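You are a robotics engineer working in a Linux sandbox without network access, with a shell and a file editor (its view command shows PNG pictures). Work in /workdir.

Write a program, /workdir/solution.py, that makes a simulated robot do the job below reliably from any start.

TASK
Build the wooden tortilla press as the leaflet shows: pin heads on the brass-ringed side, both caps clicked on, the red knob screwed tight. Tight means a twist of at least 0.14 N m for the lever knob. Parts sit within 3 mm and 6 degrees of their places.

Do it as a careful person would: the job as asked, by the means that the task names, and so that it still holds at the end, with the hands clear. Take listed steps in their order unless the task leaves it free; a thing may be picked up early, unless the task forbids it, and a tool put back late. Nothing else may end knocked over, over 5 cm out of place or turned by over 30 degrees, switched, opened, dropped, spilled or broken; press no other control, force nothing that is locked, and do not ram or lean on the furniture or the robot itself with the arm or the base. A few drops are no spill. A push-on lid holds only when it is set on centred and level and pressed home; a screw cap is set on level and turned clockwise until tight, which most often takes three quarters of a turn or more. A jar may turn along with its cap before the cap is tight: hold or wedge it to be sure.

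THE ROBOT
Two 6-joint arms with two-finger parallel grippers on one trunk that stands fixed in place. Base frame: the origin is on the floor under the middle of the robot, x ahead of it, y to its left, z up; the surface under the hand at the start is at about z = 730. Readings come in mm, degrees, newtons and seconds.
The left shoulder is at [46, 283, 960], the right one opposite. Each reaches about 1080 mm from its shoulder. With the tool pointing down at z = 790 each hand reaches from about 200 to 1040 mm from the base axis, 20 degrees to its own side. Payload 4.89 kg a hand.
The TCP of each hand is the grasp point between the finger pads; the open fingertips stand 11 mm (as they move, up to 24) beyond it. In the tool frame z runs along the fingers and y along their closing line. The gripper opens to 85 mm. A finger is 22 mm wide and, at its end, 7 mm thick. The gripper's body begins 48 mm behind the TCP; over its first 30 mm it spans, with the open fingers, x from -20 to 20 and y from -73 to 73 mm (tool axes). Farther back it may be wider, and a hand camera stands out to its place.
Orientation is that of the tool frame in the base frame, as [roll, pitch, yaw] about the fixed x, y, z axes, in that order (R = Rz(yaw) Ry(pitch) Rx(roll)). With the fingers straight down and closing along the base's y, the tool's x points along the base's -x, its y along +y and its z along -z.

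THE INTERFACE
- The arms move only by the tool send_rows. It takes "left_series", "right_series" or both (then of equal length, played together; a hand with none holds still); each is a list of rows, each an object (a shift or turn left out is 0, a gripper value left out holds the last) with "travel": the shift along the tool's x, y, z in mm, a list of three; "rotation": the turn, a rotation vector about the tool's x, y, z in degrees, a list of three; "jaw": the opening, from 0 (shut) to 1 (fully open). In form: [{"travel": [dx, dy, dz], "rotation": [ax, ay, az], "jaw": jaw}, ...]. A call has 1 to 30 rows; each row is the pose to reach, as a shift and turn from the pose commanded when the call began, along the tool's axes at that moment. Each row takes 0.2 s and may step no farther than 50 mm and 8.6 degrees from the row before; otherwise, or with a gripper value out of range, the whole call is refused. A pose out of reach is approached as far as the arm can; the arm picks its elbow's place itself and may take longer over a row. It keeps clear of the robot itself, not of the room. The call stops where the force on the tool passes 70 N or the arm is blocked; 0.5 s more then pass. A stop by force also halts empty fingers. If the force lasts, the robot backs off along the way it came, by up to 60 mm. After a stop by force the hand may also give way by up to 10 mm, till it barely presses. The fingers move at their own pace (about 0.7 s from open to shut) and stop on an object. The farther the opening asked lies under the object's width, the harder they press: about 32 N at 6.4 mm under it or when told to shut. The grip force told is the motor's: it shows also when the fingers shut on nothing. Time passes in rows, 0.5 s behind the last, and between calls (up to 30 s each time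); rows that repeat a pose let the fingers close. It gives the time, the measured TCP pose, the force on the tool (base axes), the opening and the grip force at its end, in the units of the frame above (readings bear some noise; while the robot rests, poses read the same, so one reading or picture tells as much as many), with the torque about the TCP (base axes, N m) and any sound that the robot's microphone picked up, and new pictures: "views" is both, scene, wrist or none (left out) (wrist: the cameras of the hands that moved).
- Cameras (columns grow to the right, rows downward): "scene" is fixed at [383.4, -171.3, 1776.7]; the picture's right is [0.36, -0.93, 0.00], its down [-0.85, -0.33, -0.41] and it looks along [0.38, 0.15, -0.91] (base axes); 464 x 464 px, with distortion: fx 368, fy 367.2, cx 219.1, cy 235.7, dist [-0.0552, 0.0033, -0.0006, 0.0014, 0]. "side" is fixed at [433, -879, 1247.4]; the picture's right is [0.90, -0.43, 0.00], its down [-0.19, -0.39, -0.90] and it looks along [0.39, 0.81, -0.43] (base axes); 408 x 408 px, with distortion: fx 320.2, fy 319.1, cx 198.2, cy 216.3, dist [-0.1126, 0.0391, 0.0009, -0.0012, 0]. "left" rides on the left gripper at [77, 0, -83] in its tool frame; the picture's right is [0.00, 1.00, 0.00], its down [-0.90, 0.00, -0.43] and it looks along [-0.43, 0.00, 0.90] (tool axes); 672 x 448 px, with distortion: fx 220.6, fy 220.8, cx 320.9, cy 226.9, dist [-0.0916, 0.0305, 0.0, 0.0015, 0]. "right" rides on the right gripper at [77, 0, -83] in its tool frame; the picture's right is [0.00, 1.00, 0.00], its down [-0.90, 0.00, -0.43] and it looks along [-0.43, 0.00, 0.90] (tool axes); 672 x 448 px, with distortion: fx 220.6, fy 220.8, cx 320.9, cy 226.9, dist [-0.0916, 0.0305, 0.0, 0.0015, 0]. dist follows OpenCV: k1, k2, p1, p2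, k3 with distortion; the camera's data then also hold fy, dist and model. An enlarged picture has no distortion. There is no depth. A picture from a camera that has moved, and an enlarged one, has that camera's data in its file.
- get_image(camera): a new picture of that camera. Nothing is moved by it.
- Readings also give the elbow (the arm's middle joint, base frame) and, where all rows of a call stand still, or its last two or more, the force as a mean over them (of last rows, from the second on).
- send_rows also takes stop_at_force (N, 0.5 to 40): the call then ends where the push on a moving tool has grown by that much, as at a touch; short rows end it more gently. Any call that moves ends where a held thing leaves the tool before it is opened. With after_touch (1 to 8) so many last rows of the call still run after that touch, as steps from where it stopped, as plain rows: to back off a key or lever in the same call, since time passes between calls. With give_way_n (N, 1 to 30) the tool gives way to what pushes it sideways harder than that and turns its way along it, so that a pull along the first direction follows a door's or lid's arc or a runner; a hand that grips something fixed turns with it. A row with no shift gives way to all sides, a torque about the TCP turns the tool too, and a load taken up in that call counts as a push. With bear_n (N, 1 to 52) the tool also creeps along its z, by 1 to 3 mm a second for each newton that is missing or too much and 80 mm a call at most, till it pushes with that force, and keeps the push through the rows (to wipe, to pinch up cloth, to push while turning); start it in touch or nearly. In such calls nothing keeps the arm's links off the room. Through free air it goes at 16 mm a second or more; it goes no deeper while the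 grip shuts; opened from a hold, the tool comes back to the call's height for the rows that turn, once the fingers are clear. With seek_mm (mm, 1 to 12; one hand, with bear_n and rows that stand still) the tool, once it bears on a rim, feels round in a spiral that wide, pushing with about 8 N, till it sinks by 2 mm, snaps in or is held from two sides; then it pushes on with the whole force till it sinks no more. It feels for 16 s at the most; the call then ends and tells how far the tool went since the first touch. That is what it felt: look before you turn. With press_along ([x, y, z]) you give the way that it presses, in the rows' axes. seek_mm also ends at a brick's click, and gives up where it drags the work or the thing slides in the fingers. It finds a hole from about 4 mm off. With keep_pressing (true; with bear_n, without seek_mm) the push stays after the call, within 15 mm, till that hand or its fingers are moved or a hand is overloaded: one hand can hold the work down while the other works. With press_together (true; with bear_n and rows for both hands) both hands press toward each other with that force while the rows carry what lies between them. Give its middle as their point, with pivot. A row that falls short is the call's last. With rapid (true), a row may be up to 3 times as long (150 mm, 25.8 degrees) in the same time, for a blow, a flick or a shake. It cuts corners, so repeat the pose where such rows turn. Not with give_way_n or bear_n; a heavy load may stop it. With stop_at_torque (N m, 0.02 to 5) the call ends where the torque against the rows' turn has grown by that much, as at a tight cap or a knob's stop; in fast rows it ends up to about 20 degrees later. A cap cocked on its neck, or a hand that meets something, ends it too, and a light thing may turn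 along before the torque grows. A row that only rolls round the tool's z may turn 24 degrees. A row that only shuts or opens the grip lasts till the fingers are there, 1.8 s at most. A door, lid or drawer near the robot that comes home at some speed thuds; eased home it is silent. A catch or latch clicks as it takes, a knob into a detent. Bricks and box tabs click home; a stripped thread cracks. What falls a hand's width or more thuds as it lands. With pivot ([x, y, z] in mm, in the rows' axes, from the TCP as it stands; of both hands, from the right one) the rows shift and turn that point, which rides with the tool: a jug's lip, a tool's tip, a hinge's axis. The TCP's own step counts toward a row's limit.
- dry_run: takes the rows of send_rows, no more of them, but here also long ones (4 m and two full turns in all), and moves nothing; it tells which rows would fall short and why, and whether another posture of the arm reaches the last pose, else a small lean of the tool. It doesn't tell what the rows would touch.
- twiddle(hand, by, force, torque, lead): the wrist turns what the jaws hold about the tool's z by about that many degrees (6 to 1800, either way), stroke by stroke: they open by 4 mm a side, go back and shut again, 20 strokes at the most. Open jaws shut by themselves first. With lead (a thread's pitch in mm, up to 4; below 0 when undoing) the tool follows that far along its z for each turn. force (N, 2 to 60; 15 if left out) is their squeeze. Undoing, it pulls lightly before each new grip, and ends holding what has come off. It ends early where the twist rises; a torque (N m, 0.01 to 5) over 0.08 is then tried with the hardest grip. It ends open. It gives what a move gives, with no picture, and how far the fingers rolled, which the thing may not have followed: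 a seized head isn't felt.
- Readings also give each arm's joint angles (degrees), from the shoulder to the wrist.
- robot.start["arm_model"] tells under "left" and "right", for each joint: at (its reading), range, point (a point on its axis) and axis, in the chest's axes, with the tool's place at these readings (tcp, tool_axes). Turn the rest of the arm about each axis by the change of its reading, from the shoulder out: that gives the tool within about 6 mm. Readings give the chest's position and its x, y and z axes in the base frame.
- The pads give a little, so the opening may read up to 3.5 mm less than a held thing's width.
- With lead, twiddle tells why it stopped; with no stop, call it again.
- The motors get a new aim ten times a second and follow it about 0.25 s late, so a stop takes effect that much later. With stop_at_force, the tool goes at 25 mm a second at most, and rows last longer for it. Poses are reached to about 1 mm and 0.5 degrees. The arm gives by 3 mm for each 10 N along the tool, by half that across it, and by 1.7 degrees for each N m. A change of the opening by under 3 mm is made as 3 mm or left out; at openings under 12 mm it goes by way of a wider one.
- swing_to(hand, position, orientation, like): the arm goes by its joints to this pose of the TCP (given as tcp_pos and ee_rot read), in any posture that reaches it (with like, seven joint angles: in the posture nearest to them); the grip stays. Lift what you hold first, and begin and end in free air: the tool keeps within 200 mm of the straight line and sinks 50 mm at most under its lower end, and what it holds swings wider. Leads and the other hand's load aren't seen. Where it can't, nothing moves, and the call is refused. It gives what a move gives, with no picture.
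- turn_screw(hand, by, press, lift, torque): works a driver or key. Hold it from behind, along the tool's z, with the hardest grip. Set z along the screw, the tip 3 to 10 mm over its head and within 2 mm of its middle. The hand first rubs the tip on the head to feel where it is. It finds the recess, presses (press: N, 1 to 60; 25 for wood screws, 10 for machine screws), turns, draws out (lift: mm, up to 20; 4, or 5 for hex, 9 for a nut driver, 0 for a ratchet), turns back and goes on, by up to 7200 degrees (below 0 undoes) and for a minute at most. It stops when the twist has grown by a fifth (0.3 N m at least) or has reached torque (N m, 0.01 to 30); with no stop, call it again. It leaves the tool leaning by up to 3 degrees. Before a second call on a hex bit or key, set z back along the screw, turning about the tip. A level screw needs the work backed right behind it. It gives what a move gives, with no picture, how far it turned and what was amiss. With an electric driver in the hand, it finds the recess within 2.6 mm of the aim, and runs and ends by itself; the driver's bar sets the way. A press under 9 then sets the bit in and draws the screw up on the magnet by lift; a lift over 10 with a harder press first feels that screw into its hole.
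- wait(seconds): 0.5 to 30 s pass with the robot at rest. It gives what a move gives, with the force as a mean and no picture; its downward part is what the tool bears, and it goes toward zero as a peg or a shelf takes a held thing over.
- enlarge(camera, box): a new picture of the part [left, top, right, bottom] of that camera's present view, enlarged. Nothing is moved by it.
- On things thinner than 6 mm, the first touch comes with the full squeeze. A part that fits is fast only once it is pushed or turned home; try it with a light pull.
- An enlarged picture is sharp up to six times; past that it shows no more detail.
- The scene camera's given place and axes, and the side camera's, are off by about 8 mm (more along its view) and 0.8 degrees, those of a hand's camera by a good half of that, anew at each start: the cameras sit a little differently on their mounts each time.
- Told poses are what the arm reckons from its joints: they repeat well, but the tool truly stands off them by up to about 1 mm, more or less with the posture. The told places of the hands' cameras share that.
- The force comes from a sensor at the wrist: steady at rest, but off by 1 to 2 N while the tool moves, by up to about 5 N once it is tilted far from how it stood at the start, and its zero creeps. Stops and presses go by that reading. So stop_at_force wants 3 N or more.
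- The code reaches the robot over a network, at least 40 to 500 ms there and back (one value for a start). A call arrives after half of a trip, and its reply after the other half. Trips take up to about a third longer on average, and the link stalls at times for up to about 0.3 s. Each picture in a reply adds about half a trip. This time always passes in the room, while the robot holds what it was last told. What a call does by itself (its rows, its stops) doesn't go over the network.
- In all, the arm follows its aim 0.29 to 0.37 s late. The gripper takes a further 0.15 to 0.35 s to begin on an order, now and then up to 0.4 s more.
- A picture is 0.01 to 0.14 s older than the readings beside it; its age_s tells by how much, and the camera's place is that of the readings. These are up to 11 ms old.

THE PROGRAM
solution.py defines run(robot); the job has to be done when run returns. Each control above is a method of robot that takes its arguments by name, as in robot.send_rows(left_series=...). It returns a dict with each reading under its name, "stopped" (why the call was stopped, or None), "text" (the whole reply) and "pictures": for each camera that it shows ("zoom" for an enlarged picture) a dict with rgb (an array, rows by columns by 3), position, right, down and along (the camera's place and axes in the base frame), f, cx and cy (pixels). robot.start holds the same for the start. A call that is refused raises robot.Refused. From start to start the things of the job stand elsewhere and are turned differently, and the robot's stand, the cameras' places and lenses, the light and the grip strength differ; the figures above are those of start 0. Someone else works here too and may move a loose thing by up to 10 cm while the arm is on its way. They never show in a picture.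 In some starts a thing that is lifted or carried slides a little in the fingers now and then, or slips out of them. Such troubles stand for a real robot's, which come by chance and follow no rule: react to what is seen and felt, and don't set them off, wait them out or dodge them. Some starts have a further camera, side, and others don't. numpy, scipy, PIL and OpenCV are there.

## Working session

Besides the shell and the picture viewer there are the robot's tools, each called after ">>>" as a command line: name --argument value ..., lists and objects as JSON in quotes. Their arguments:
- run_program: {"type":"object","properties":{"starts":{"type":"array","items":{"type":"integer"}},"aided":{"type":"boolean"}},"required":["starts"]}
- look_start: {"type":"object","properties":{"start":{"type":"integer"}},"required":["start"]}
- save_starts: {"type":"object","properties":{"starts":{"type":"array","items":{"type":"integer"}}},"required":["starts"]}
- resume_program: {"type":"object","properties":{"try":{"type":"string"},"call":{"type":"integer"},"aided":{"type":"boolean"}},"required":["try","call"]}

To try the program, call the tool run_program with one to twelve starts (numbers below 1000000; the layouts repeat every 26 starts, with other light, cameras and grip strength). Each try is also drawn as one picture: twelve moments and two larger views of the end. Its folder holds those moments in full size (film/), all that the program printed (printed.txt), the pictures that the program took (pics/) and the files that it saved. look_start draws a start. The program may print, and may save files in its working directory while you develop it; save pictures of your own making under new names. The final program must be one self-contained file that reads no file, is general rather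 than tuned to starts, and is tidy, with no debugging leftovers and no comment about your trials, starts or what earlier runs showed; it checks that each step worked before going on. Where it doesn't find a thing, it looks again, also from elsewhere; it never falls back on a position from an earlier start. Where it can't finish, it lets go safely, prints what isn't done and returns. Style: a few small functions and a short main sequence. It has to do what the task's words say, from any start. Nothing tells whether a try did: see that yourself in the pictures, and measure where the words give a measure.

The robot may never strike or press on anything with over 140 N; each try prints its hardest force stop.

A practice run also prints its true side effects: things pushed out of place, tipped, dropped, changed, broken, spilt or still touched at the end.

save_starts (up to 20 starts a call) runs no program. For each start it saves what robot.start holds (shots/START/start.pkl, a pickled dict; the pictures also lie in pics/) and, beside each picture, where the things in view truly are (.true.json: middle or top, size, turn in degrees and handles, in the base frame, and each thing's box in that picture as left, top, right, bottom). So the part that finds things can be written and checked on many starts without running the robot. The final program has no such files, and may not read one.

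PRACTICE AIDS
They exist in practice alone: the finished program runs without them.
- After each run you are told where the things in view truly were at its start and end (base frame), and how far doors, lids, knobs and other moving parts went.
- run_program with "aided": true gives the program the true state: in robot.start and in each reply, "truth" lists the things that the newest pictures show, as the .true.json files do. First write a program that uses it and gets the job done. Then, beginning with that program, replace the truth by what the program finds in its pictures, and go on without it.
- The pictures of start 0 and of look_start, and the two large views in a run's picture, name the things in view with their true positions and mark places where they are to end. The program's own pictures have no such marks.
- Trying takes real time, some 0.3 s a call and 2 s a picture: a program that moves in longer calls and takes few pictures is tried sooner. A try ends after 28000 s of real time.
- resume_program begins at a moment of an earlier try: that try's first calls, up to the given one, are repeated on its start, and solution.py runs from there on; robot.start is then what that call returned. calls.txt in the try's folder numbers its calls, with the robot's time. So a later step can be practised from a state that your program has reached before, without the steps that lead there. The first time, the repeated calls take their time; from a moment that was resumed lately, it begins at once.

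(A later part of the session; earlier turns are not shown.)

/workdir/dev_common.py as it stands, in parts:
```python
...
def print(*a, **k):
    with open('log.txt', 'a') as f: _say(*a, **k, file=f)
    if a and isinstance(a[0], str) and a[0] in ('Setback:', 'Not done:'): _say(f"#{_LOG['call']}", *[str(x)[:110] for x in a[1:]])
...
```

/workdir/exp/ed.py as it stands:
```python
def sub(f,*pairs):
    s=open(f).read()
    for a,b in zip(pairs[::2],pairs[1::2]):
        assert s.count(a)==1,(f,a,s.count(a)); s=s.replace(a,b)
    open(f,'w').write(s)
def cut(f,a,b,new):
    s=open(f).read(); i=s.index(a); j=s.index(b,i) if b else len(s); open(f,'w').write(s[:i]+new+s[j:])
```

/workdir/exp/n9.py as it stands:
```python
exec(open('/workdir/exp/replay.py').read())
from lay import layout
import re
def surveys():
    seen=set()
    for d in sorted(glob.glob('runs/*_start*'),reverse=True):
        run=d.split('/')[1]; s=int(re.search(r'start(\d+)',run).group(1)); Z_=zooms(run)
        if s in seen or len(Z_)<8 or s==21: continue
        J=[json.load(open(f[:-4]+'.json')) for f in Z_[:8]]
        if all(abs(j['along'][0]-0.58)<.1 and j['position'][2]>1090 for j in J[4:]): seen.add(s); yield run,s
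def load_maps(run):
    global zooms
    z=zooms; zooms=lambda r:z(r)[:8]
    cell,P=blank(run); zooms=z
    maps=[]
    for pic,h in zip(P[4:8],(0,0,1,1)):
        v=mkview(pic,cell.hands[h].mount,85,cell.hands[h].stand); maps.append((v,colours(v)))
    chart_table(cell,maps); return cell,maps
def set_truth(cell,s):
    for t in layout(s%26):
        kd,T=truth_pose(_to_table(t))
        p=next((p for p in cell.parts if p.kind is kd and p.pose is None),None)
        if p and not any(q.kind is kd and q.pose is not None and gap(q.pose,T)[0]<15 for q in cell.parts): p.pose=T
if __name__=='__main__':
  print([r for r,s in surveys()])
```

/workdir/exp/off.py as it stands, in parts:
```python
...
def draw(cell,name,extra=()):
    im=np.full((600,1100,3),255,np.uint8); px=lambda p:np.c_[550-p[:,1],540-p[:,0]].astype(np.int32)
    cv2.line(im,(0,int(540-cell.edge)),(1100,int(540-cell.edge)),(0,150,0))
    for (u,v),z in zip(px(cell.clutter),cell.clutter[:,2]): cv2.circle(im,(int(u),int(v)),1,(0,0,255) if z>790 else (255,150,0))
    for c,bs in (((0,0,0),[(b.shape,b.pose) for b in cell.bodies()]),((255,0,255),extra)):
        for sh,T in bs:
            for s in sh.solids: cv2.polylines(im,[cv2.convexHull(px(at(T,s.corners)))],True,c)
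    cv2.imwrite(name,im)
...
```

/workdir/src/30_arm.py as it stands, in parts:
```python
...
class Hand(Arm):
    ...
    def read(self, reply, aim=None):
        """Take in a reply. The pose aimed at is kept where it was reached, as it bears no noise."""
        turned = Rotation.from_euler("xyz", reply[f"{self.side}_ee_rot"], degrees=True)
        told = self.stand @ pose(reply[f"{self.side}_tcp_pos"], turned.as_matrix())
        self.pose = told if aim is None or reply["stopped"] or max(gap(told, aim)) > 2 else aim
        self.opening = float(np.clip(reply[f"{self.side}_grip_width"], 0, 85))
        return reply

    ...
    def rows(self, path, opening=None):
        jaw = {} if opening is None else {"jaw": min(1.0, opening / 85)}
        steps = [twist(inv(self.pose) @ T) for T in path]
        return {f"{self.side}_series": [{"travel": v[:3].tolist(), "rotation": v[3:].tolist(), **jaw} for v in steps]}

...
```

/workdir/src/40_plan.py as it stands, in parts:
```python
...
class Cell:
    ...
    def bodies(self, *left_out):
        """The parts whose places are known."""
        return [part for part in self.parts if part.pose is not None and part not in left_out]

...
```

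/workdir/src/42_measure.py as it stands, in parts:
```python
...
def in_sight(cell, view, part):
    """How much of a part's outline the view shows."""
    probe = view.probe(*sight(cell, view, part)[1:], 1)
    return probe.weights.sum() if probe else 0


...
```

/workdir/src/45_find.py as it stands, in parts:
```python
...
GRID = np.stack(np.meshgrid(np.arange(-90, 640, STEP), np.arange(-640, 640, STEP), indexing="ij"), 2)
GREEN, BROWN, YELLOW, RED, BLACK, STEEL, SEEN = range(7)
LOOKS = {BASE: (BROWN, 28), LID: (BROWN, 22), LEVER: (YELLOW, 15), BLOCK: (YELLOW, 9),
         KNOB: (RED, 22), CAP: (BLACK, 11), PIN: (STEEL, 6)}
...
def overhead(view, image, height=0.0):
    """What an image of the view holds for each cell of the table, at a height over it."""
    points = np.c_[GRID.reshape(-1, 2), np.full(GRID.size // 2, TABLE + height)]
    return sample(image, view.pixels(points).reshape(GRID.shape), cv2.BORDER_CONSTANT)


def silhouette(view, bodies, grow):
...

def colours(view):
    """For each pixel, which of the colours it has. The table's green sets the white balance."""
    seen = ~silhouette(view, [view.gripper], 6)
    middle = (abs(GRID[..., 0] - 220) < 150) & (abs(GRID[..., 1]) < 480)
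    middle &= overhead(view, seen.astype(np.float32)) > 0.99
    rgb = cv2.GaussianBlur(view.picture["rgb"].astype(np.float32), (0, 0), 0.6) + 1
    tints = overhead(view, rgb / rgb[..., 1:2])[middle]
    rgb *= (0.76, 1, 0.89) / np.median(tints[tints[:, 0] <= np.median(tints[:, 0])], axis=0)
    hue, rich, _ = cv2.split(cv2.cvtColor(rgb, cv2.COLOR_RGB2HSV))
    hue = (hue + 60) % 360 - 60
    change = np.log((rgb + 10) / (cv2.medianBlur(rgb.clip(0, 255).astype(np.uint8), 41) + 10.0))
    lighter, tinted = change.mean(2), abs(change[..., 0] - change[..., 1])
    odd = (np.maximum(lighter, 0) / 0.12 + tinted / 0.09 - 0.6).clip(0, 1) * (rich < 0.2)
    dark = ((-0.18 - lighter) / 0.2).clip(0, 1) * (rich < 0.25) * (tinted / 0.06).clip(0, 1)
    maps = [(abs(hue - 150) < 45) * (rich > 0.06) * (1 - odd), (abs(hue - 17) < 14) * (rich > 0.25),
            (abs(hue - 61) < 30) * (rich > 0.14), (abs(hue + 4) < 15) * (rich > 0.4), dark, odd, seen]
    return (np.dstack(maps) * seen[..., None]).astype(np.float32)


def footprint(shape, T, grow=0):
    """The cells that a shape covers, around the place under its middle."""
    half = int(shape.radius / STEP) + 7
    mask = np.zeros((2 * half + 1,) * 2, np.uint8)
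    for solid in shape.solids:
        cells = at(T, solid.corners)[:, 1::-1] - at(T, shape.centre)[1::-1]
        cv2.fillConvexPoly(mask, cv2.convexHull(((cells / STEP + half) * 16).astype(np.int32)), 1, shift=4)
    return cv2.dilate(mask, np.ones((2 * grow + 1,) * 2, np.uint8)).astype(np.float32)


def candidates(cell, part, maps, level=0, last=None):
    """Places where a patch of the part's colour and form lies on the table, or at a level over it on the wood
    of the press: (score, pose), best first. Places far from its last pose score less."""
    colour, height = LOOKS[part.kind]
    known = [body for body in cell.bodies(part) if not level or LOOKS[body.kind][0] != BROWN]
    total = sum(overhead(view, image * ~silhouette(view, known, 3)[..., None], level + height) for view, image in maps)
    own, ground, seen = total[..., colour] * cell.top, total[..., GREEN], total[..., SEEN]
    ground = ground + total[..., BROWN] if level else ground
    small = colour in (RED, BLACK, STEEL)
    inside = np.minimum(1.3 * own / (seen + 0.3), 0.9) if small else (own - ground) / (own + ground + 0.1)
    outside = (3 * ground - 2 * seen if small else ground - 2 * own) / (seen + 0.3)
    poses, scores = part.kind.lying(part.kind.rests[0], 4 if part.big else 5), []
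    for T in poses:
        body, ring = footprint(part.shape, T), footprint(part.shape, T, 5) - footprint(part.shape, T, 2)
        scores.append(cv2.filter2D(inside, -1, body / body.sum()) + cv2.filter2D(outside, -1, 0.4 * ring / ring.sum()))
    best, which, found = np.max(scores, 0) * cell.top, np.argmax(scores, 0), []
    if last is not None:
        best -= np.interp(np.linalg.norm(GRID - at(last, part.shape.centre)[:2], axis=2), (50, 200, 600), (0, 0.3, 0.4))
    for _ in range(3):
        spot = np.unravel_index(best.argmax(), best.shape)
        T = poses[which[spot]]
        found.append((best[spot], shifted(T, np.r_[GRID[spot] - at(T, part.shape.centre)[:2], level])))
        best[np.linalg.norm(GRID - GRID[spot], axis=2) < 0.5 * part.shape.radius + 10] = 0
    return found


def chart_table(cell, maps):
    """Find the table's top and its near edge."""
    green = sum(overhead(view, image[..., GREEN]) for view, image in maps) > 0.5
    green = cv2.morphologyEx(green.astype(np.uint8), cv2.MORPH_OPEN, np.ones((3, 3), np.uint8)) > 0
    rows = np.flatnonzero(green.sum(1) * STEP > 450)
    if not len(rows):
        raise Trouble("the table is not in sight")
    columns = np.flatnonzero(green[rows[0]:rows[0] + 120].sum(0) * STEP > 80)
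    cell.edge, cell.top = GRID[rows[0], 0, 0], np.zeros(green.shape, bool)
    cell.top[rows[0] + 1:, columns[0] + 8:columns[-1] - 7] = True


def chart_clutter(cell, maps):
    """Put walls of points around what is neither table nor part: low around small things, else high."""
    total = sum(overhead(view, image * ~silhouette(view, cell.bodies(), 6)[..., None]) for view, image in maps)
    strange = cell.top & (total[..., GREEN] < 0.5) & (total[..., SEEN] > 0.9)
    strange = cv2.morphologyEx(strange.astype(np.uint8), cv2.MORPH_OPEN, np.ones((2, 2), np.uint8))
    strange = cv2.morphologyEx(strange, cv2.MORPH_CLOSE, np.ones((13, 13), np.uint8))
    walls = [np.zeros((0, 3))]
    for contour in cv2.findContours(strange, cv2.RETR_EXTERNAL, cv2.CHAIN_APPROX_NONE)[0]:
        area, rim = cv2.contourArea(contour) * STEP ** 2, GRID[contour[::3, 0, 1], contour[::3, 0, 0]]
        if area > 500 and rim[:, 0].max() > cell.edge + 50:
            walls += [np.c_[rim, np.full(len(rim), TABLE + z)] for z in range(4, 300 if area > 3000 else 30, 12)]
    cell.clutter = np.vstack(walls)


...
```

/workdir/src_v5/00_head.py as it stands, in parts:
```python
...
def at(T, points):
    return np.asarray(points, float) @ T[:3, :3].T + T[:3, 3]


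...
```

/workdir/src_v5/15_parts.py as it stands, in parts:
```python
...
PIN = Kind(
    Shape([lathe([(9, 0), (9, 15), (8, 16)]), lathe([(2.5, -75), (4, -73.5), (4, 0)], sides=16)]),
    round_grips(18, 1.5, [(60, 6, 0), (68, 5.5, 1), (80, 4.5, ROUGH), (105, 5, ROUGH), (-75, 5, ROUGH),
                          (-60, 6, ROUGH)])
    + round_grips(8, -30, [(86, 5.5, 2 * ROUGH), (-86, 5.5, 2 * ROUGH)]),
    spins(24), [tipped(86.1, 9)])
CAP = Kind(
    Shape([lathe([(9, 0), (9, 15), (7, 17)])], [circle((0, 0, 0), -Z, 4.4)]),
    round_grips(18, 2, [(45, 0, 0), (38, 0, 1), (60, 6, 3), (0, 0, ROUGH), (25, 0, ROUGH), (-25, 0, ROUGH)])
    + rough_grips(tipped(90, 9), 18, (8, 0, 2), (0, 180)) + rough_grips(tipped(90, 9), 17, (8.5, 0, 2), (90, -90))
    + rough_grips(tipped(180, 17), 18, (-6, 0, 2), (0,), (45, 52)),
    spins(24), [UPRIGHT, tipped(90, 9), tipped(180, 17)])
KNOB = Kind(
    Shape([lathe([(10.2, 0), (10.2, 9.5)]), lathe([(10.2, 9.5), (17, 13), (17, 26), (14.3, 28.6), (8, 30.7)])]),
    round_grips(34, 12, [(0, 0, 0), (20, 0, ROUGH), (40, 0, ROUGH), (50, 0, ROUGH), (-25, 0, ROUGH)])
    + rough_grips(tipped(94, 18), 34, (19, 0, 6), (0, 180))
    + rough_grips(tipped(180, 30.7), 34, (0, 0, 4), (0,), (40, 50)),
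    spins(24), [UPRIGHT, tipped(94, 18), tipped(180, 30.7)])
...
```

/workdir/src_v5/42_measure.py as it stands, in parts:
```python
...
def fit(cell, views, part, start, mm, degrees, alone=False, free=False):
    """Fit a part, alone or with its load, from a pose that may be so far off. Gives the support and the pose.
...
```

```bash
cd /workdir && export OMP_NUM_THREADS=1 OPENBLAS_NUM_THREADS=1 && cat > exp/n10.py <<'P'
__name__='x'; exec(open('/workdir/exp/n9.py').read())
import inspect as _i
src=open('src/45_find.py').read(); a=src.index('def candidates'); exec(src[a:src.index('def chart_table')].replace('for _ in range(3)','for _ in range(7)'))
out=[]
for run,s in list(surveys())[int(sys.argv[1])::2]:
    cell,maps=load_maps(run); set_truth(cell,s)
    truth={p:p.pose for p in cell.parts}
    if any(T is None for T in truth.values()): print(run,'no truth'); continue
    line_=[]
    for kind in (KNOB,CAP,PIN):
        order=list(LOOKS)
        for p in cell.parts: p.pose=truth[p] if order.index(p.kind)<order.index(kind) else None
        part=next(p for p in cell.parts if p.kind is kind); rows=[]
        for rank,(score,T) in enumerate(candidates(cell,part,maps)):
            part.pose=T
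            shown = sorted(((in_sight(cell, view, part), view) for view, _ in maps), key=first, reverse=True)
            fits = [fit(cell, [view], part, T, 4, 3) for amount, view in shown[:2] if amount] or [(0,None)]
            c=at(T,part.shape.centre); real=any(np.linalg.norm(c-at(truth[p],p.shape.centre))<25 for p in cell.parts if p.kind is kind)
            rows.append((real,rank,score,np.mean([f[0] for f in fits]),c))
            out.append((run,order.index(kind),*rows[-1]))
        ph=max((r for r in rows if not r[0]),key=lambda r:r[2]+r[3])
        line_.append(' '.join(f'#{r[1]} {r[2]:.2f}+{r[3]:.2f}' for r in rows if r[0])+f' ph {ph[2]:.2f}+{ph[3]:.2f}@{ph[4][:2].round()}')
    print(run,' | '.join(line_),flush=True)
pickle.dump(out,open(f'v/cand{sys.argv[1]}.pkl','wb'))
P
(timeout 560 python exp/n10.py 0 > v/f1.txt 2>&1 & timeout 560 python exp/n10.py 1 > v/f2.txt 2>&1; wait); cat v/f1.txt v/f2.txt
```

```text
033_start42 #0 0.87+0.92 #4 0.38+0.24 ph 0.76+0.43@[372. 398.] | #0 1.00+0.91 #2 0.88+0.93 ph 0.90+0.58@[230. 282.] | #0 0.96+0.76 #1 0.92+0.78 ph 0.73+0.69@[ 442. -350.]
033_start22 #0 1.02+0.85 #2 0.40+0.27 #3 0.39+0.23 #4 0.37+0.29 ph 0.47+0.48@[375. 398.] | #0 1.16+0.61 #1 1.04+0.90 #3 0.48+0.32 #6 0.38+0.41 ph 0.40+0.62@[118. 300.] | #0 0.97+0.70 #1 0.93+0.67 ph 0.69+0.55@[ 448. -280.]
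033_start19 #0 1.11+0.96 #2 0.44+0.24 #3 0.41+0.20 #4 0.38+0.35 ph 0.62+0.50@[378. 390.] | #0 1.20+0.74 #1 1.20+0.91 #3 0.52+0.36 #6 0.45+0.32 ph 0.73+0.52@[245. 320.] | #0 0.95+0.83 #1 0.93+0.69 ph 0.66+0.48@[440. 158.]
032_start17 #0 1.09+0.95 #2 0.44+0.20 #3 0.40+0.34 #4 0.38+0.27 #5 0.37+0.21 ph 0.52+0.34@[360. 412.] | #0 1.14+0.83 #1 1.05+0.64 #3 0.50+0.35 ph 0.64+0.36@[238. 305.] | #0 0.96+0.70 #1 0.94+0.72 ph 0.69+0.70@[430. -82.]
032_start15 #0 1.03+0.82 #2 0.49+0.33 ph 0.52+0.24@[ 320. -280.] | #0 1.15+0.73 #1 1.13+0.75 #3 0.46+0.34 #4 0.45+0.34 #5 0.44+0.38 #6 0.44+0.26 ph 0.55+0.49@[248. 325.] | #1 0.93+0.70 #2 0.90+0.70 ph 0.86+0.56@[ 500. -405.]
032_start13 #0 1.03+0.94 #1 0.47+0.22 #2 0.39+0.28 ph 0.38+0.51@[368. 390.] | #0 1.16+0.54 #1 1.12+0.89 #3 0.49+0.31 #4 0.47+0.45 ph 0.43+0.79@[118. 230.] | #0 0.96+0.62 #2 0.93+0.74 ph 0.75+0.80@[415. -90.]
031_start5 #0 1.10+0.88 #2 0.50+0.29 ph 0.69+0.59@[370. 408.] | #0 1.20+0.79 #1 1.04+0.65 #3 0.46+0.46 ph 0.42+0.55@[ 50. 185.] | #0 0.96+0.89 #1 0.92+0.76 ph 0.78+0.61@[435. 178.]
031_start1 #0 1.08+0.94 #2 0.40+0.22 #3 0.39+0.31 ph 0.71+0.49@[370. 412.] | #0 1.11+0.70 #1 1.08+0.75 #3 0.48+0.49 ph 0.45+0.70@[ 40. 262.] | #0 0.92+0.65 #1 0.82+0.67 ph 0.72+0.68@[ 418. -132.]
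029_start7 #0 1.08+0.84 #2 0.47+0.22 #3 0.42+0.27 #6 0.38+0.37 ph 0.41+0.53@[372. 382.] | #0 1.19+0.90 #1 1.12+0.53 #2 0.49+0.32 #3 0.46+0.41 ph 0.41+0.82@[125. 245.] | #0 0.95+0.75 #1 0.89+0.75 ph 0.84+0.56@[ 495. -100.]
029_start10 #0 1.08+0.91 #1 0.43+0.20 #4 0.39+0.20 #5 0.38+0.24 ph 0.42+0.52@[370. 408.] | #0 1.16+0.94 #1 1.09+0.89 #3 0.47+0.25 #5 0.41+0.33 ph 0.68+0.54@[252. 348.] | #0 0.99+0.71 #1 0.94+0.74 ph 0.69+0.56@[ 398. -330.]
028_start12 #0 0.92+0.98 #2 0.40+0.34 ph 0.41+0.56@[365. 392.] | #0 1.08+0.92 #1 1.05+0.96 #3 0.38+0.28 #4 0.38+0.43 ph 0.42+0.69@[118. 218.] | #0 0.93+0.75 #1 0.92+0.81 ph 0.77+0.57@[ 428. -428.]
027_start11 #0 1.12+0.98 #1 0.47+0.29 #2 0.46+0.27 #4 0.39+0.25 ph 0.41+0.52@[378. 400.] | #0 1.13+0.76 #1 1.03+0.93 #2 0.48+0.42 #4 0.40+0.33 ph 0.45+0.73@[ 38. 185.] | #0 0.94+0.76 #1 0.93+0.78 ph 0.78+0.59@[ 440. -258.]
022_start2 #0 1.05+0.66 #3 0.46+0.31 #4 0.44+0.24 ph 0.75+0.47@[370. 402.] | #0 1.14+0.63 #1 1.10+0.65 #4 0.54+0.31 #5 0.54+0.48 #6 0.54+0.55 ph 0.57+0.69@[ 42. 178.] | #0 1.01+0.65 #1 0.98+0.75 ph 0.90+0.59@[ 458. -362.]
008_start31 #0 0.99+0.68 #2 0.43+0.30 #3 0.42+0.27 #4 0.42+0.24 ph 0.49+0.44@[372. 412.] | #0 1.16+0.72 #1 1.13+0.61 #3 0.51+0.25 #5 0.43+0.36 ph 0.44+0.67@[ 48. 190.] | #0 1.02+0.74 #1 0.99+0.68 ph 0.80+0.49@[562. 358.]
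008_start29 #0 0.90+0.83 ph 0.77+0.39@[370. 388.] | #0 0.97+0.95 #1 0.87+0.53 ph 0.51+0.70@[ 82. 270.] | #0 1.08+0.75 #1 1.06+0.76 ph 0.75+0.50@[ 90. 272.]
008_start27 #0 0.99+0.86 #1 0.42+0.25 ph 0.38+0.17@[  45. -270.] | #0 1.13+0.82 #1 1.12+0.79 #6 0.41+0.35 ph 0.49+0.53@[572. 330.] | #0 1.04+0.72 #1 0.90+0.67 ph 0.75+0.44@[562. 332.]
033_start41 #0 1.04+0.72 #1 0.54+0.32 #2 0.44+0.36 ph 0.39+0.53@[375. 398.] | #0 1.16+0.66 #1 1.13+0.68 #3 0.42+0.37 #5 0.41+0.43 #6 0.41+0.44 ph 0.44+0.50@[252. 320.] | #2 0.90+0.71 #3 0.88+0.77 ph 0.83+0.76@[420. -98.]
033_start20 #0 1.07+0.98 #2 0.46+0.23 #3 0.42+0.23 ph 0.63+0.53@[372. 410.] | #0 1.17+0.87 #1 1.09+0.93 #4 0.38+0.43 #5 0.37+0.25 ph 0.42+0.53@[ 82. 210.] | #0 0.91+0.85 #1 0.91+0.77 ph 0.76+0.57@[ 395. -452.]
032_start18 #0 1.13+0.98 #2 0.45+0.21 #3 0.43+0.24 #4 0.40+0.25 #5 0.38+0.19 ph 0.45+0.53@[368. 410.] | #0 1.21+0.78 #1 1.17+0.57 #2 0.49+0.38 #3 0.46+0.30 #4 0.43+0.38 #5 0.43+0.34 ph 0.42+0.65@[110. 280.] | #0 0.97+0.64 #1 0.94+0.85 ph 0.66+0.65@[432. 190.]
032_start16 #0 1.08+0.90 #2 0.43+0.19 #3 0.41+0.31 #4 0.38+0.25 #5 0.37+0.24 ph 0.55+0.52@[372. 405.] | #0 1.11+0.96 #1 1.07+0.93 ph 0.66+0.53@[232. 278.] | #0 0.97+0.78 #1 0.94+0.69 ph 0.61+0.70@[ 452. -370.]
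032_start14 #0 1.04+0.96 #3 0.43+0.27 #5 0.40+0.33 ph 0.83+0.65@[375. 412.] | #0 1.07+0.96 #1 0.95+0.85 #6 0.39+0.33 ph 0.51+0.62@[140. 230.] | #0 0.99+0.87 #1 0.89+0.76 ph 0.72+0.49@[150. 235.]
031_start9 #0 1.04+0.90 #3 0.39+0.31 #4 0.37+0.30 #5 0.37+0.34 ph 0.66+0.46@[372. 405.] | #0 1.10+0.86 #1 0.72+0.92 ph 0.61+0.62@[202. 262.] | #0 0.98+0.56 #1 0.95+0.67 ph 0.71+0.69@[ 448. -225.]
031_start3 #0 1.06+0.78 #1 0.47+0.22 #2 0.44+0.25 #3 0.39+0.34 ph 0.37+0.08@[332.  15.] | #0 1.11+0.91 #1 1.07+0.89 #3 0.47+0.29 ph 0.41+0.70@[ 42. 288.] | #0 0.99+0.71 #1 0.97+0.72 ph 0.73+0.66@[ 462. -260.]
030_start8 #0 0.96+0.86 ph 0.39+0.48@[382. 395.] | #0 1.10+0.84 #1 1.01+0.89 #6 0.41+0.33 ph 0.70+0.55@[228. 265.] | #0 0.95+0.63 #1 0.87+0.76 ph 0.86+0.66@[452. -60.]
029_start32 #0 1.03+0.77 #3 0.52+0.33 #4 0.38+0.36 ph 0.63+0.59@[382. 412.] | #0 1.17+0.83 #1 1.06+0.90 #4 0.41+0.41 #5 0.40+0.30 ph 0.46+0.76@[125. 310.] | #0 1.00+0.61 #1 0.93+0.70 ph 0.72+0.57@[ 430. -358.]
028_start4 #0 1.05+0.89 #1 0.43+0.24 #3 0.39+0.19 #4 0.38+0.21 ph 0.40+0.50@[378. 410.] | #0 1.16+0.90 #1 0.96+0.77 #3 0.41+0.24 ph 0.42+0.64@[ 65. 228.] | #0 0.98+0.79 #1 0.96+0.59 ph 0.80+0.72@[448. -48.]
027_start6 #0 0.97+0.68 #3 0.45+0.27 ph 0.51+0.51@[362. 415.] | #0 1.14+0.61 #1 1.10+0.87 ph 0.54+0.66@[435. 212.] | #0 0.99+0.79 #1 0.98+0.66 ph 0.72+0.60@[ 422. -360.]
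027_start0 #0 1.12+0.92 #2 0.45+0.29 #3 0.44+0.27 #4 0.42+0.25 #5 0.39+0.20 ph 0.54+0.50@[378. 392.] | #0 1.16+0.96 #1 1.10+0.90 ph 0.99+0.61@[225. 162.] | #0 0.98+0.71 #1 0.88+0.70 ph 0.69+0.71@[475. -85.]
008_start35 #0 1.07+0.85 #3 0.41+0.23 #5 0.37+0.23 ph 0.59+0.49@[380. 402.] | #0 1.02+0.50 #1 0.89+0.78 ph 0.79+0.30@[218. 232.] | #0 1.02+0.66 #1 1.01+0.69 ph 0.74+0.45@[142. 162.]
008_start30 #0 1.01+0.89 #3 0.40+0.27 #4 0.39+0.24 ph 0.45+0.50@[378. 400.] | #0 1.15+0.93 #1 0.99+0.88 #4 0.44+0.39 ph 0.45+0.60@[585. 342.] | #0 1.04+0.72 #1 1.03+0.80 ph 0.74+0.49@[ 72. 212.]
008_start28 #0 0.95+0.85 #3 0.43+0.29 #5 0.38+0.35 ph 0.66+0.51@[372. 392.] | #0 0.99+0.73 #2 0.87+0.65 ph 0.93+0.44@[240. 292.] | #0 1.10+0.73 #1 1.04+0.69 ph 0.79+0.44@[ 58. 182.]
008_start26 #0 0.95+0.94 #2 0.41+0.31 ph 0.61+0.45@[372. 390.] | #0 1.19+0.95 #1 1.08+0.84 ph 0.78+0.45@[218. 158.] | #0 1.06+0.67 #1 1.00+0.66 ph 0.74+0.61@[475. -90.]
```

```bash
cd /workdir && export OMP_NUM_THREADS=1 OPENBLAS_NUM_THREADS=1 && cat > exp/n11.py <<'P'
__name__='x'; exec(open('/workdir/exp/n9.py').read())
src=open('src/45_find.py').read(); a=src.index('def colours'); exec(src[a:src.index('def footprint')].replace('def colours','def rich_of').replace('    change =','    return rich*(abs(hue-150)<45),seen\n    change ='))
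ims=[]
for run,s in list(surveys())[int(sys.argv[1])::2]:
    cell,maps=load_maps(run)
    R=[rich_of(v) for v,_ in maps]
    best=np.max([overhead(v,(r*sn).astype(np.float32)) for (v,_),(r,sn) in zip(maps,R)],0)
    im=cv2.applyColorMap((best*800).clip(0,255).astype(np.uint8),cv2.COLORMAP_JET)[::-1,::-1].copy(); cv2.putText(im,run,(5,285),0,.5,(255,255,255)); ims.append(im)
cv2.imwrite(f'v/r{sys.argv[1]}.png',np.vstack([np.hstack(ims[i:i+4]) for i in range(0,16,4)]))
P
(timeout 560 python exp/n11.py 0 > v/f1.txt 2>&1 & timeout 560 python exp/n11.py 1 > v/f2.txt 2>&1; wait); cat v/f1.txt v/f2.txt
```

```text
(no output)
```

View /workdir/v/r1.png

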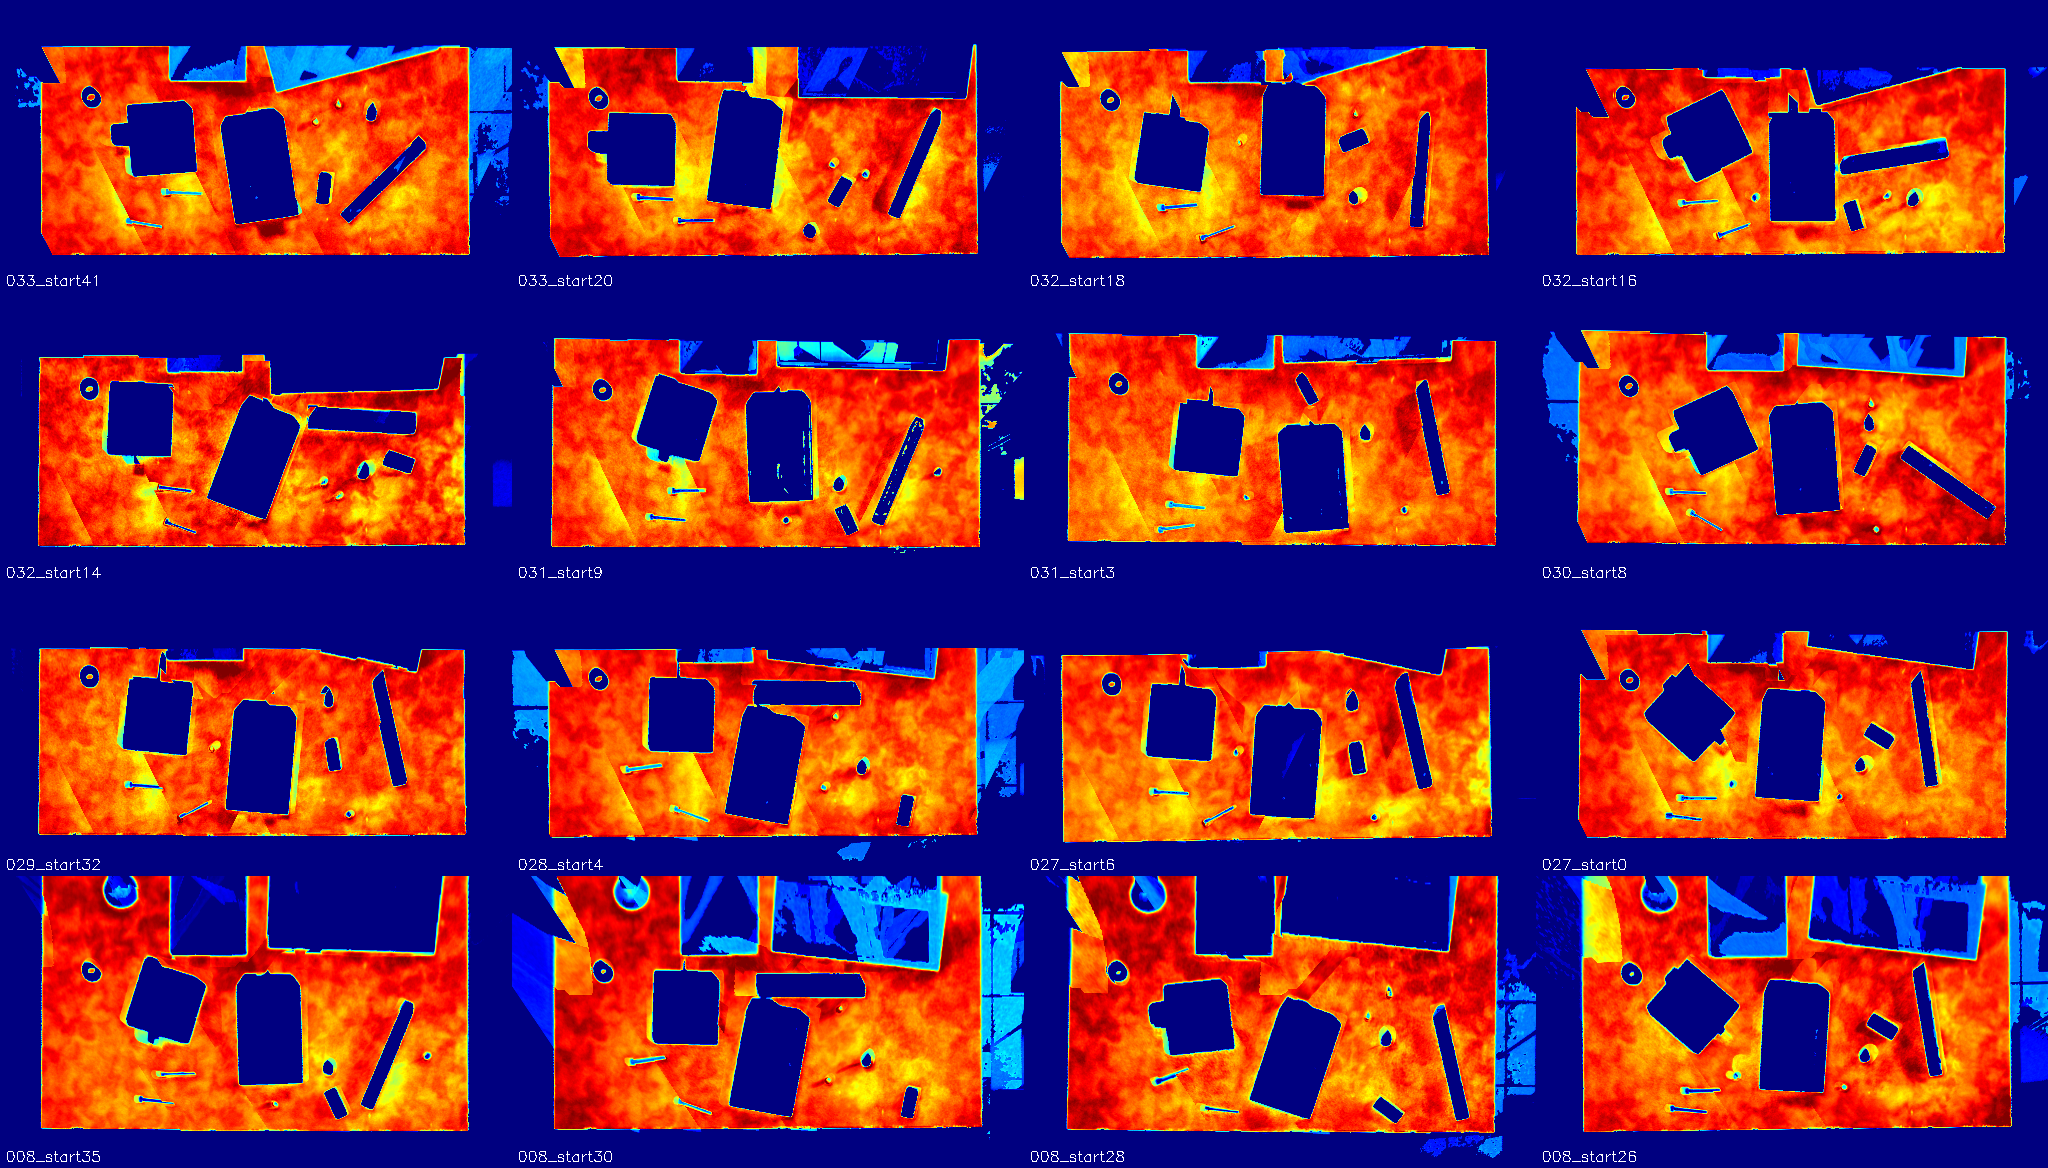

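```bash
cd /workdir && export OMP_NUM_THREADS=1 OPENBLAS_NUM_THREADS=1 && python - <<'P'
import sys; sys.path.insert(0,'exp')
from ed import *
f='src/45_find.py'
sub(f,'GREEN, BROWN, YELLOW, RED, BLACK, STEEL, SEEN = range(7)','GREEN, DEEP_GREEN, BROWN, YELLOW, RED, BLACK, STEEL, SEEN = range(8)',
'''    maps = [(abs(hue - 150) < 45) * (rich > 0.06) * (1 - odd), (abs(hue - 17) < 14) * (rich > 0.25),
''','''    green = (abs(hue - 150) < 45) * (1 - odd)
    maps = [green * (rich > 0.06), green * (rich / 0.05 - 2).clip(0, 1), (abs(hue - 17) < 14) * (rich > 0.25),
''',
'''    own, ground, seen = total[..., colour] * cell.top, total[..., GREEN], total[..., SEEN]
    ground = ground + total[..., BROWN] if level else ground
    small = colour in (RED, BLACK, STEEL)
''','''    own, seen, small = total[..., colour] * cell.top, total[..., SEEN], colour in (RED, BLACK, STEEL)
    ground = total[..., GREEN] * (total[..., DEEP_GREEN].clip(0, 1) if small else 1) + (level > 0) * total[..., BROWN]
''',
'''    total = sum(overhead(view, image * ~silhouette(view, cell.bodies(), 6)[..., None]) for view, image in maps)
    strange = cell.top & (total[..., GREEN] < 0.5) & (total[..., SEEN] > 0.9)
    strange = cv2.morphologyEx(strange.astype(np.uint8), cv2.MORPH_OPEN, np.ones((2, 2), np.uint8))
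    strange = cv2.morphologyEx(strange, cv2.MORPH_CLOSE, np.ones((13, 13), np.uint8))
''','''    total = known = 0
    for view, image in maps:
        hidden = silhouette(view, cell.bodies(), 6)
        total += overhead(view, image * ~hidden[..., None])
        known += overhead(view, image[..., DEEP_GREEN] + hidden)
    strange = cell.top & (total[..., SEEN] > 0.9) & ((total[..., GREEN] < 0.5) | opened(known < 0.5, 21))
    strange = cv2.morphologyEx(opened(strange, 2).astype(np.uint8), cv2.MORPH_CLOSE, np.ones((13, 13), np.uint8))
''',
'''    green = sum(overhead(view, image[..., GREEN]) for view, image in maps) > 0.5
    green = cv2.morphologyEx(green.astype(np.uint8), cv2.MORPH_OPEN, np.ones((3, 3), np.uint8)) > 0
''','''    green = opened(sum(overhead(view, image[..., DEEP_GREEN]) for view, image in maps) > 0.5, 3)
''',
'''def chart_table(''','''def opened(mask, size):
    """A mask without what is narrower than a size."""
    return cv2.morphologyEx(mask.astype(np.uint8), cv2.MORPH_OPEN, np.ones((size, size), np.uint8)) > 0


def chart_table(''')
sub('exp/n10.py',"    line_=[]\n","    line_=[]; chart_clutter(cell,maps); draw(cell,f'v/cl_{run}.png'); line_.append(f'{cell.edge} {GRID[0,cell.top.any(0),1][[0,-1]]}')\n",
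"' '.join(f'#{r[1]} {r[2]:.2f}+{r[3]:.2f}' for r in rows if r[0])","' '.join(f'#{r[1]} {r[2]:.2f}+{r[3]:.2f}' for r in [r for r in rows if r[0]][:1+(kind is not KNOB)])","@{ph[4][:2].round()}","")
P
rm -f v/cl_*; (timeout 560 python exp/n10.py 0 > v/f1.txt 2>&1 & timeout 560 python exp/n10.py 1 > v/f2.txt 2>&1; wait); cat v/f1.txt v/f2.txt; python mont.py v/m.png 5 0.36 v/cl_0[23]*.png
```

```text
033_start42 7.5 [-512.5  510. ] | #0 0.87+0.92 ph 0.76+0.43 | #0 1.00+0.91 #2 0.88+0.93 ph 0.89+0.57 | #0 0.96+0.76 #1 0.92+0.78 ph 0.73+0.69
033_start22 5.0 [-515.   512.5] | #0 1.02+0.85 ph 0.47+0.48 | #0 1.16+0.61 #1 1.04+0.90 ph 0.39+0.62 | #0 0.97+0.70 #1 0.93+0.67 ph 0.72+0.50
033_start19 5.0 [-522.5  502.5] | #0 1.11+0.96 ph 0.61+0.50 | #0 1.20+0.74 #1 1.20+0.91 ph 0.71+0.52 | #0 0.95+0.83 #1 0.93+0.69 ph 0.66+0.48
032_start17 0.0 [-492.5  532.5] | #0 1.09+0.95 ph 0.51+0.34 | #0 1.14+0.83 #1 1.05+0.64 ph 0.64+0.36 | #0 0.96+0.70 #1 0.94+0.72 ph 0.68+0.70
032_start15 -2.5 [-510.   517.5] | #0 1.03+0.82 ph 0.52+0.24 | #0 1.15+0.73 #1 1.13+0.75 ph 0.54+0.49 | #0 0.93+0.70 #1 0.90+0.70 ph 0.86+0.56
032_start13 0.0 [-530.  500.] | #0 1.03+0.94 ph 0.38+0.51 | #0 1.16+0.54 #1 1.12+0.89 ph 0.43+0.79 | #0 0.96+0.62 #2 0.93+0.74 ph 0.94+0.51
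031_start5 2.5 [-507.5  520. ] | #0 1.10+0.88 ph 0.68+0.59 | #0 1.20+0.79 #1 1.04+0.65 ph 0.42+0.55 | #0 0.96+0.89 #1 0.92+0.76 ph 0.78+0.61
031_start1 0.0 [-505.   522.5] | #0 1.08+0.94 ph 0.70+0.49 | #0 1.11+0.70 #1 1.08+0.75 ph 0.44+0.70 | #0 0.92+0.65 #1 0.82+0.67 ph 0.71+0.68
029_start7 2.5 [-530.  500.] | #0 1.08+0.84 ph 0.41+0.58 | #0 1.19+0.90 #1 1.12+0.53 ph 0.41+0.82 | #0 0.95+0.75 #1 0.89+0.75 ph 0.81+0.57
029_start10 -2.5 [-507.5  520. ] | #0 1.08+0.91 ph 0.42+0.52 | #0 1.16+0.94 #1 1.09+0.89 ph 0.67+0.54 | #0 0.99+0.71 #1 0.94+0.74 ph 0.78+0.46
028_start12 0.0 [-522.5  505. ] | #0 0.92+0.98 ph 0.41+0.56 | #0 1.08+0.92 #1 1.05+0.96 ph 0.42+0.69 | #0 0.93+0.75 #1 0.92+0.81 ph 0.77+0.57
027_start11 7.5 [-507.5  520. ] | #0 1.12+0.98 ph 0.41+0.52 | #0 1.13+0.76 #1 1.03+0.93 ph 0.45+0.73 | #0 0.94+0.76 #1 0.93+0.78 ph 0.75+0.47
022_start2 -2.5 [-510.  515.] | #0 1.05+0.66 ph 0.75+0.47 | #0 1.14+0.63 #1 1.10+0.65 ph 0.56+0.69 | #0 1.01+0.65 #1 0.98+0.75 ph 0.89+0.59
008_start31 0.0 [-505.   522.5] | #0 0.99+0.68 ph 0.48+0.44 | #0 1.16+0.72 #1 1.13+0.61 ph 0.44+0.67 | #0 1.02+0.74 #1 0.99+0.68 ph 0.85+0.44
008_start29 -2.5 [-512.5  512.5] | #0 0.90+0.83 ph 0.77+0.39 | #0 0.97+0.95 #1 0.87+0.53 ph 0.50+0.70 | #0 1.08+0.75 #1 1.06+0.76 ph 0.75+0.50
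008_start27 2.5 [-517.5  510. ] | #0 0.99+0.86 ph 0.38+0.17 | #0 1.13+0.82 #1 1.12+0.79 ph 0.41+0.56 | #0 1.04+0.72 #1 0.89+0.67 ph 0.71+0.42
033_start41 2.5 [-512.5  515. ] | #0 1.04+0.72 ph 0.39+0.53 | #0 1.16+0.66 #1 1.13+0.68 ph 0.43+0.50 | #0 0.90+0.71 #1 0.88+0.77 ph 0.84+0.58
033_start20 0.0 [-502.5  525. ] | #0 1.07+0.98 ph 0.62+0.53 | #0 1.17+0.87 #1 1.09+0.93 ph 0.42+0.53 | #0 0.91+0.85 #1 0.91+0.77 ph 0.75+0.57
032_start18 -2.5 [-500.  525.] | #0 1.13+0.98 ph 0.45+0.53 | #0 1.21+0.78 #1 1.17+0.57 ph 0.41+0.65 | #0 0.97+0.64 #1 0.94+0.85 ph 0.66+0.65
032_start16 5.0 [-512.5  517.5] | #0 1.08+0.90 ph 0.55+0.52 | #0 1.11+0.96 #1 1.07+0.93 ph 0.66+0.53 | #0 0.97+0.78 #1 0.94+0.69 ph 0.68+0.51
032_start14 5.0 [-502.5  522.5] | #0 1.04+0.96 ph 0.83+0.65 | #0 1.07+0.96 #1 0.95+0.85 ph 0.51+0.62 | #0 0.99+0.87 #1 0.89+0.76 ph 0.72+0.49
031_start9 2.5 [-620.   517.5] | #0 1.04+0.90 ph 0.66+0.46 | #0 1.10+0.86 #1 0.72+0.92 ph 0.58+0.63 | #0 0.98+0.56 #1 0.95+0.67 ph 0.71+0.64
031_start3 7.5 [-517.5  507.5] | #0 1.06+0.78 ph 0.37+0.08 | #0 1.11+0.91 #1 1.07+0.89 ph 0.41+0.70 | #0 0.99+0.71 #1 0.97+0.72 ph 0.75+0.41
030_start8 10.0 [-512.5  512.5] | #0 0.96+0.86 ph 0.39+0.48 | #0 1.09+0.84 #1 1.01+0.89 ph 0.69+0.55 | #0 0.95+0.63 #1 0.87+0.76 ph 0.71+0.66
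029_start32 10.0 [-502.5  520. ] | #0 1.03+0.77 ph 0.62+0.59 | #0 1.17+0.83 #1 1.06+0.90 ph 0.45+0.76 | #0 1.00+0.61 #1 0.93+0.70 ph 0.71+0.57
028_start4 7.5 [-502.5  525. ] | #0 1.05+0.89 ph 0.40+0.50 | #0 1.16+0.90 #1 0.95+0.77 ph 0.42+0.64 | #0 0.98+0.79 #1 0.96+0.59 ph 0.80+0.72
027_start6 0.0 [-507.5  522.5] | #0 0.97+0.68 ph 0.50+0.51 | #0 1.14+0.61 #1 1.10+0.87 ph 0.51+0.66 | #0 0.99+0.79 #1 0.98+0.66 ph 0.71+0.60
027_start0 5.0 [-515.  510.] | #0 1.12+0.92 ph 0.53+0.50 | #0 1.16+0.96 #1 1.10+0.90 ph 0.98+0.61 | #0 0.98+0.71 #1 0.88+0.70 ph 0.69+0.71
008_start35 2.5 [-510.  515.] | #0 1.07+0.85 ph 0.59+0.49 | #0 1.02+0.50 #1 0.89+0.78 ph 0.78+0.30 | #0 1.02+0.66 #1 1.01+0.69 ph 0.74+0.45
008_start30 7.5 [-515.   512.5] | #0 1.01+0.89 ph 0.45+0.50 | #0 1.15+0.93 #1 0.98+0.88 ph 0.44+0.60 | #0 1.04+0.72 #1 1.03+0.80 ph 0.74+0.49
008_start28 0.0 [-517.5  510. ] | #0 0.95+0.85 ph 0.66+0.51 | #0 0.99+0.73 #2 0.87+0.65 ph 0.92+0.44 | #0 1.10+0.73 #1 1.04+0.69 ph 0.78+0.44
008_start26 5.0 [-527.5  500. ] | #0 0.95+0.94 ph 0.60+0.45 | #0 1.19+0.95 #1 1.08+0.84 ph 0.77+0.45 | #0 1.06+0.67 #1 1.00+0.66 ph 0.74+0.61
```

```bash
cd /workdir && export OMP_NUM_THREADS=1 OPENBLAS_NUM_THREADS=1 && python - <<'P'
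import sys; sys.path.insert(0,'exp')
from ed import *
f='src/45_find.py'
sub(f,'''        scores.append(cv2.filter2D(inside, -1, body / body.sum()) + cv2.filter2D(outside, -1, 0.4 * ring / ring.sum()))
''','''        filled, framed = (cv2.filter2D(cells, -1, mask / mask.sum()) for cells, mask in ((inside, body), (outside, ring)))
        scores.append(np.minimum(filled, 0.1 * filled + 0.5 if colour == STEEL else 1) + 0.4 * framed)
''')
sub('exp/n10.py',"(KNOB,CAP,PIN)","(PIN,)","ph {ph[2]:.2f}+{ph[3]:.2f}","ph {ph[2]:.2f}+{ph[3]:.2f}@{ph[4][:2].round()}")
P
(timeout 560 python exp/n10.py 0 > v/f1.txt 2>&1 & timeout 560 python exp/n10.py 1 > v/f2.txt 2>&1; wait); cat v/f1.txt v/f2.txt | cut -d'|' -f2; python mont.py v/m.png 5 0.36 v/cl_0[23]*.png
```

```text
 #0 0.91+0.76 #1 0.88+0.61 ph 0.63+0.49@[ 75. 105.]
 #0 0.91+0.77 #1 0.90+0.67 ph 0.71+0.46@[ 48. 260.]
 #0 0.90+0.79 #1 0.89+0.59 ph 0.70+0.38@[ 78. 300.]
 #0 0.91+0.72 #1 0.89+0.70 ph 0.65+0.59@[ 458. -230.]
 #0 0.90+0.73 #1 0.89+0.69 ph 0.66+0.47@[ 502. -420.]
 #0 0.91+0.74 #1 0.91+0.62 ph 0.65+0.42@[130. 160.]
 #0 0.91+0.70 #1 0.91+0.90 ph 0.74+0.48@[ 50. 195.]
 #0 0.91+0.65 #1 0.80+0.80 ph 0.70+0.37@[140. 345.]
 #0 0.90+0.75 #1 0.88+0.79 ph 0.67+0.48@[ 68. 190.]
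 #0 0.92+0.71 #1 0.89+0.74 ph 0.71+0.43@[ 68. 182.]
 #0 0.91+0.75 #1 0.91+0.81 ph 0.69+0.45@[120. 218.]
 #0 0.91+0.76 #1 0.89+0.88 ph 0.69+0.43@[ 78. 290.]
 #0 0.92+0.65 #1 0.85+0.71 ph 0.67+0.72@[ 462. -230.]
 #0 0.92+0.65 #1 0.91+0.74 ph 0.85+0.44@[ 50. 200.]
 #0 0.92+0.75 #1 0.91+0.73 ph 0.70+0.58@[ 20. -60.]
 #0 0.93+0.72 #1 0.79+0.68 ph 0.71+0.42@[145. 330.]
 #0 0.90+0.72 #1 0.88+0.77 ph 0.65+0.56@[ 510. -438.]
 #0 0.90+0.85 #1 0.81+0.77 ph 0.61+0.54@[138. 248.]
 #0 0.91+0.64 #1 0.90+0.89 ph 0.65+0.52@[122. 218.]
 #0 0.91+0.78 #1 0.89+0.64 ph 0.59+0.74@[ 455. -378.]
 #0 0.92+0.87 #1 0.83+0.68 ph 0.67+0.52@[ 40. 155.]
 #0 0.91+0.56 #1 0.91+0.65 ph 0.69+0.35@[140. 165.]
 #0 0.91+0.71 #1 0.91+0.72 ph 0.65+0.46@[ 98. 198.]
 #0 0.91+0.70 #1 0.87+0.76 ph 0.65+0.55@[138. 298.]
 #0 0.92+0.65 #1 0.90+0.74 ph 0.66+0.57@[ 460. -190.]
 #0 0.91+0.79 #1 0.90+0.69 ph 0.68+0.49@[180. 275.]
 #0 0.92+0.79 #1 0.91+0.66 ph 0.64+0.60@[ 458. -162.]
 #0 0.90+0.71 #1 0.88+0.70 ph 0.66+0.47@[ 50. 232.]
 #0 0.92+0.69 #1 0.92+0.66 ph 0.74+0.45@[142. 162.]
 #0 0.93+0.80 #1 0.91+0.61 ph 0.74+0.59@[180. 265.]
 #0 0.93+0.73 #1 0.87+0.69 ph 0.78+0.44@[ 58. 182.]
 #0 0.92+0.71 #1 0.91+0.66 ph 0.74+0.49@[ 50. 225.]
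```

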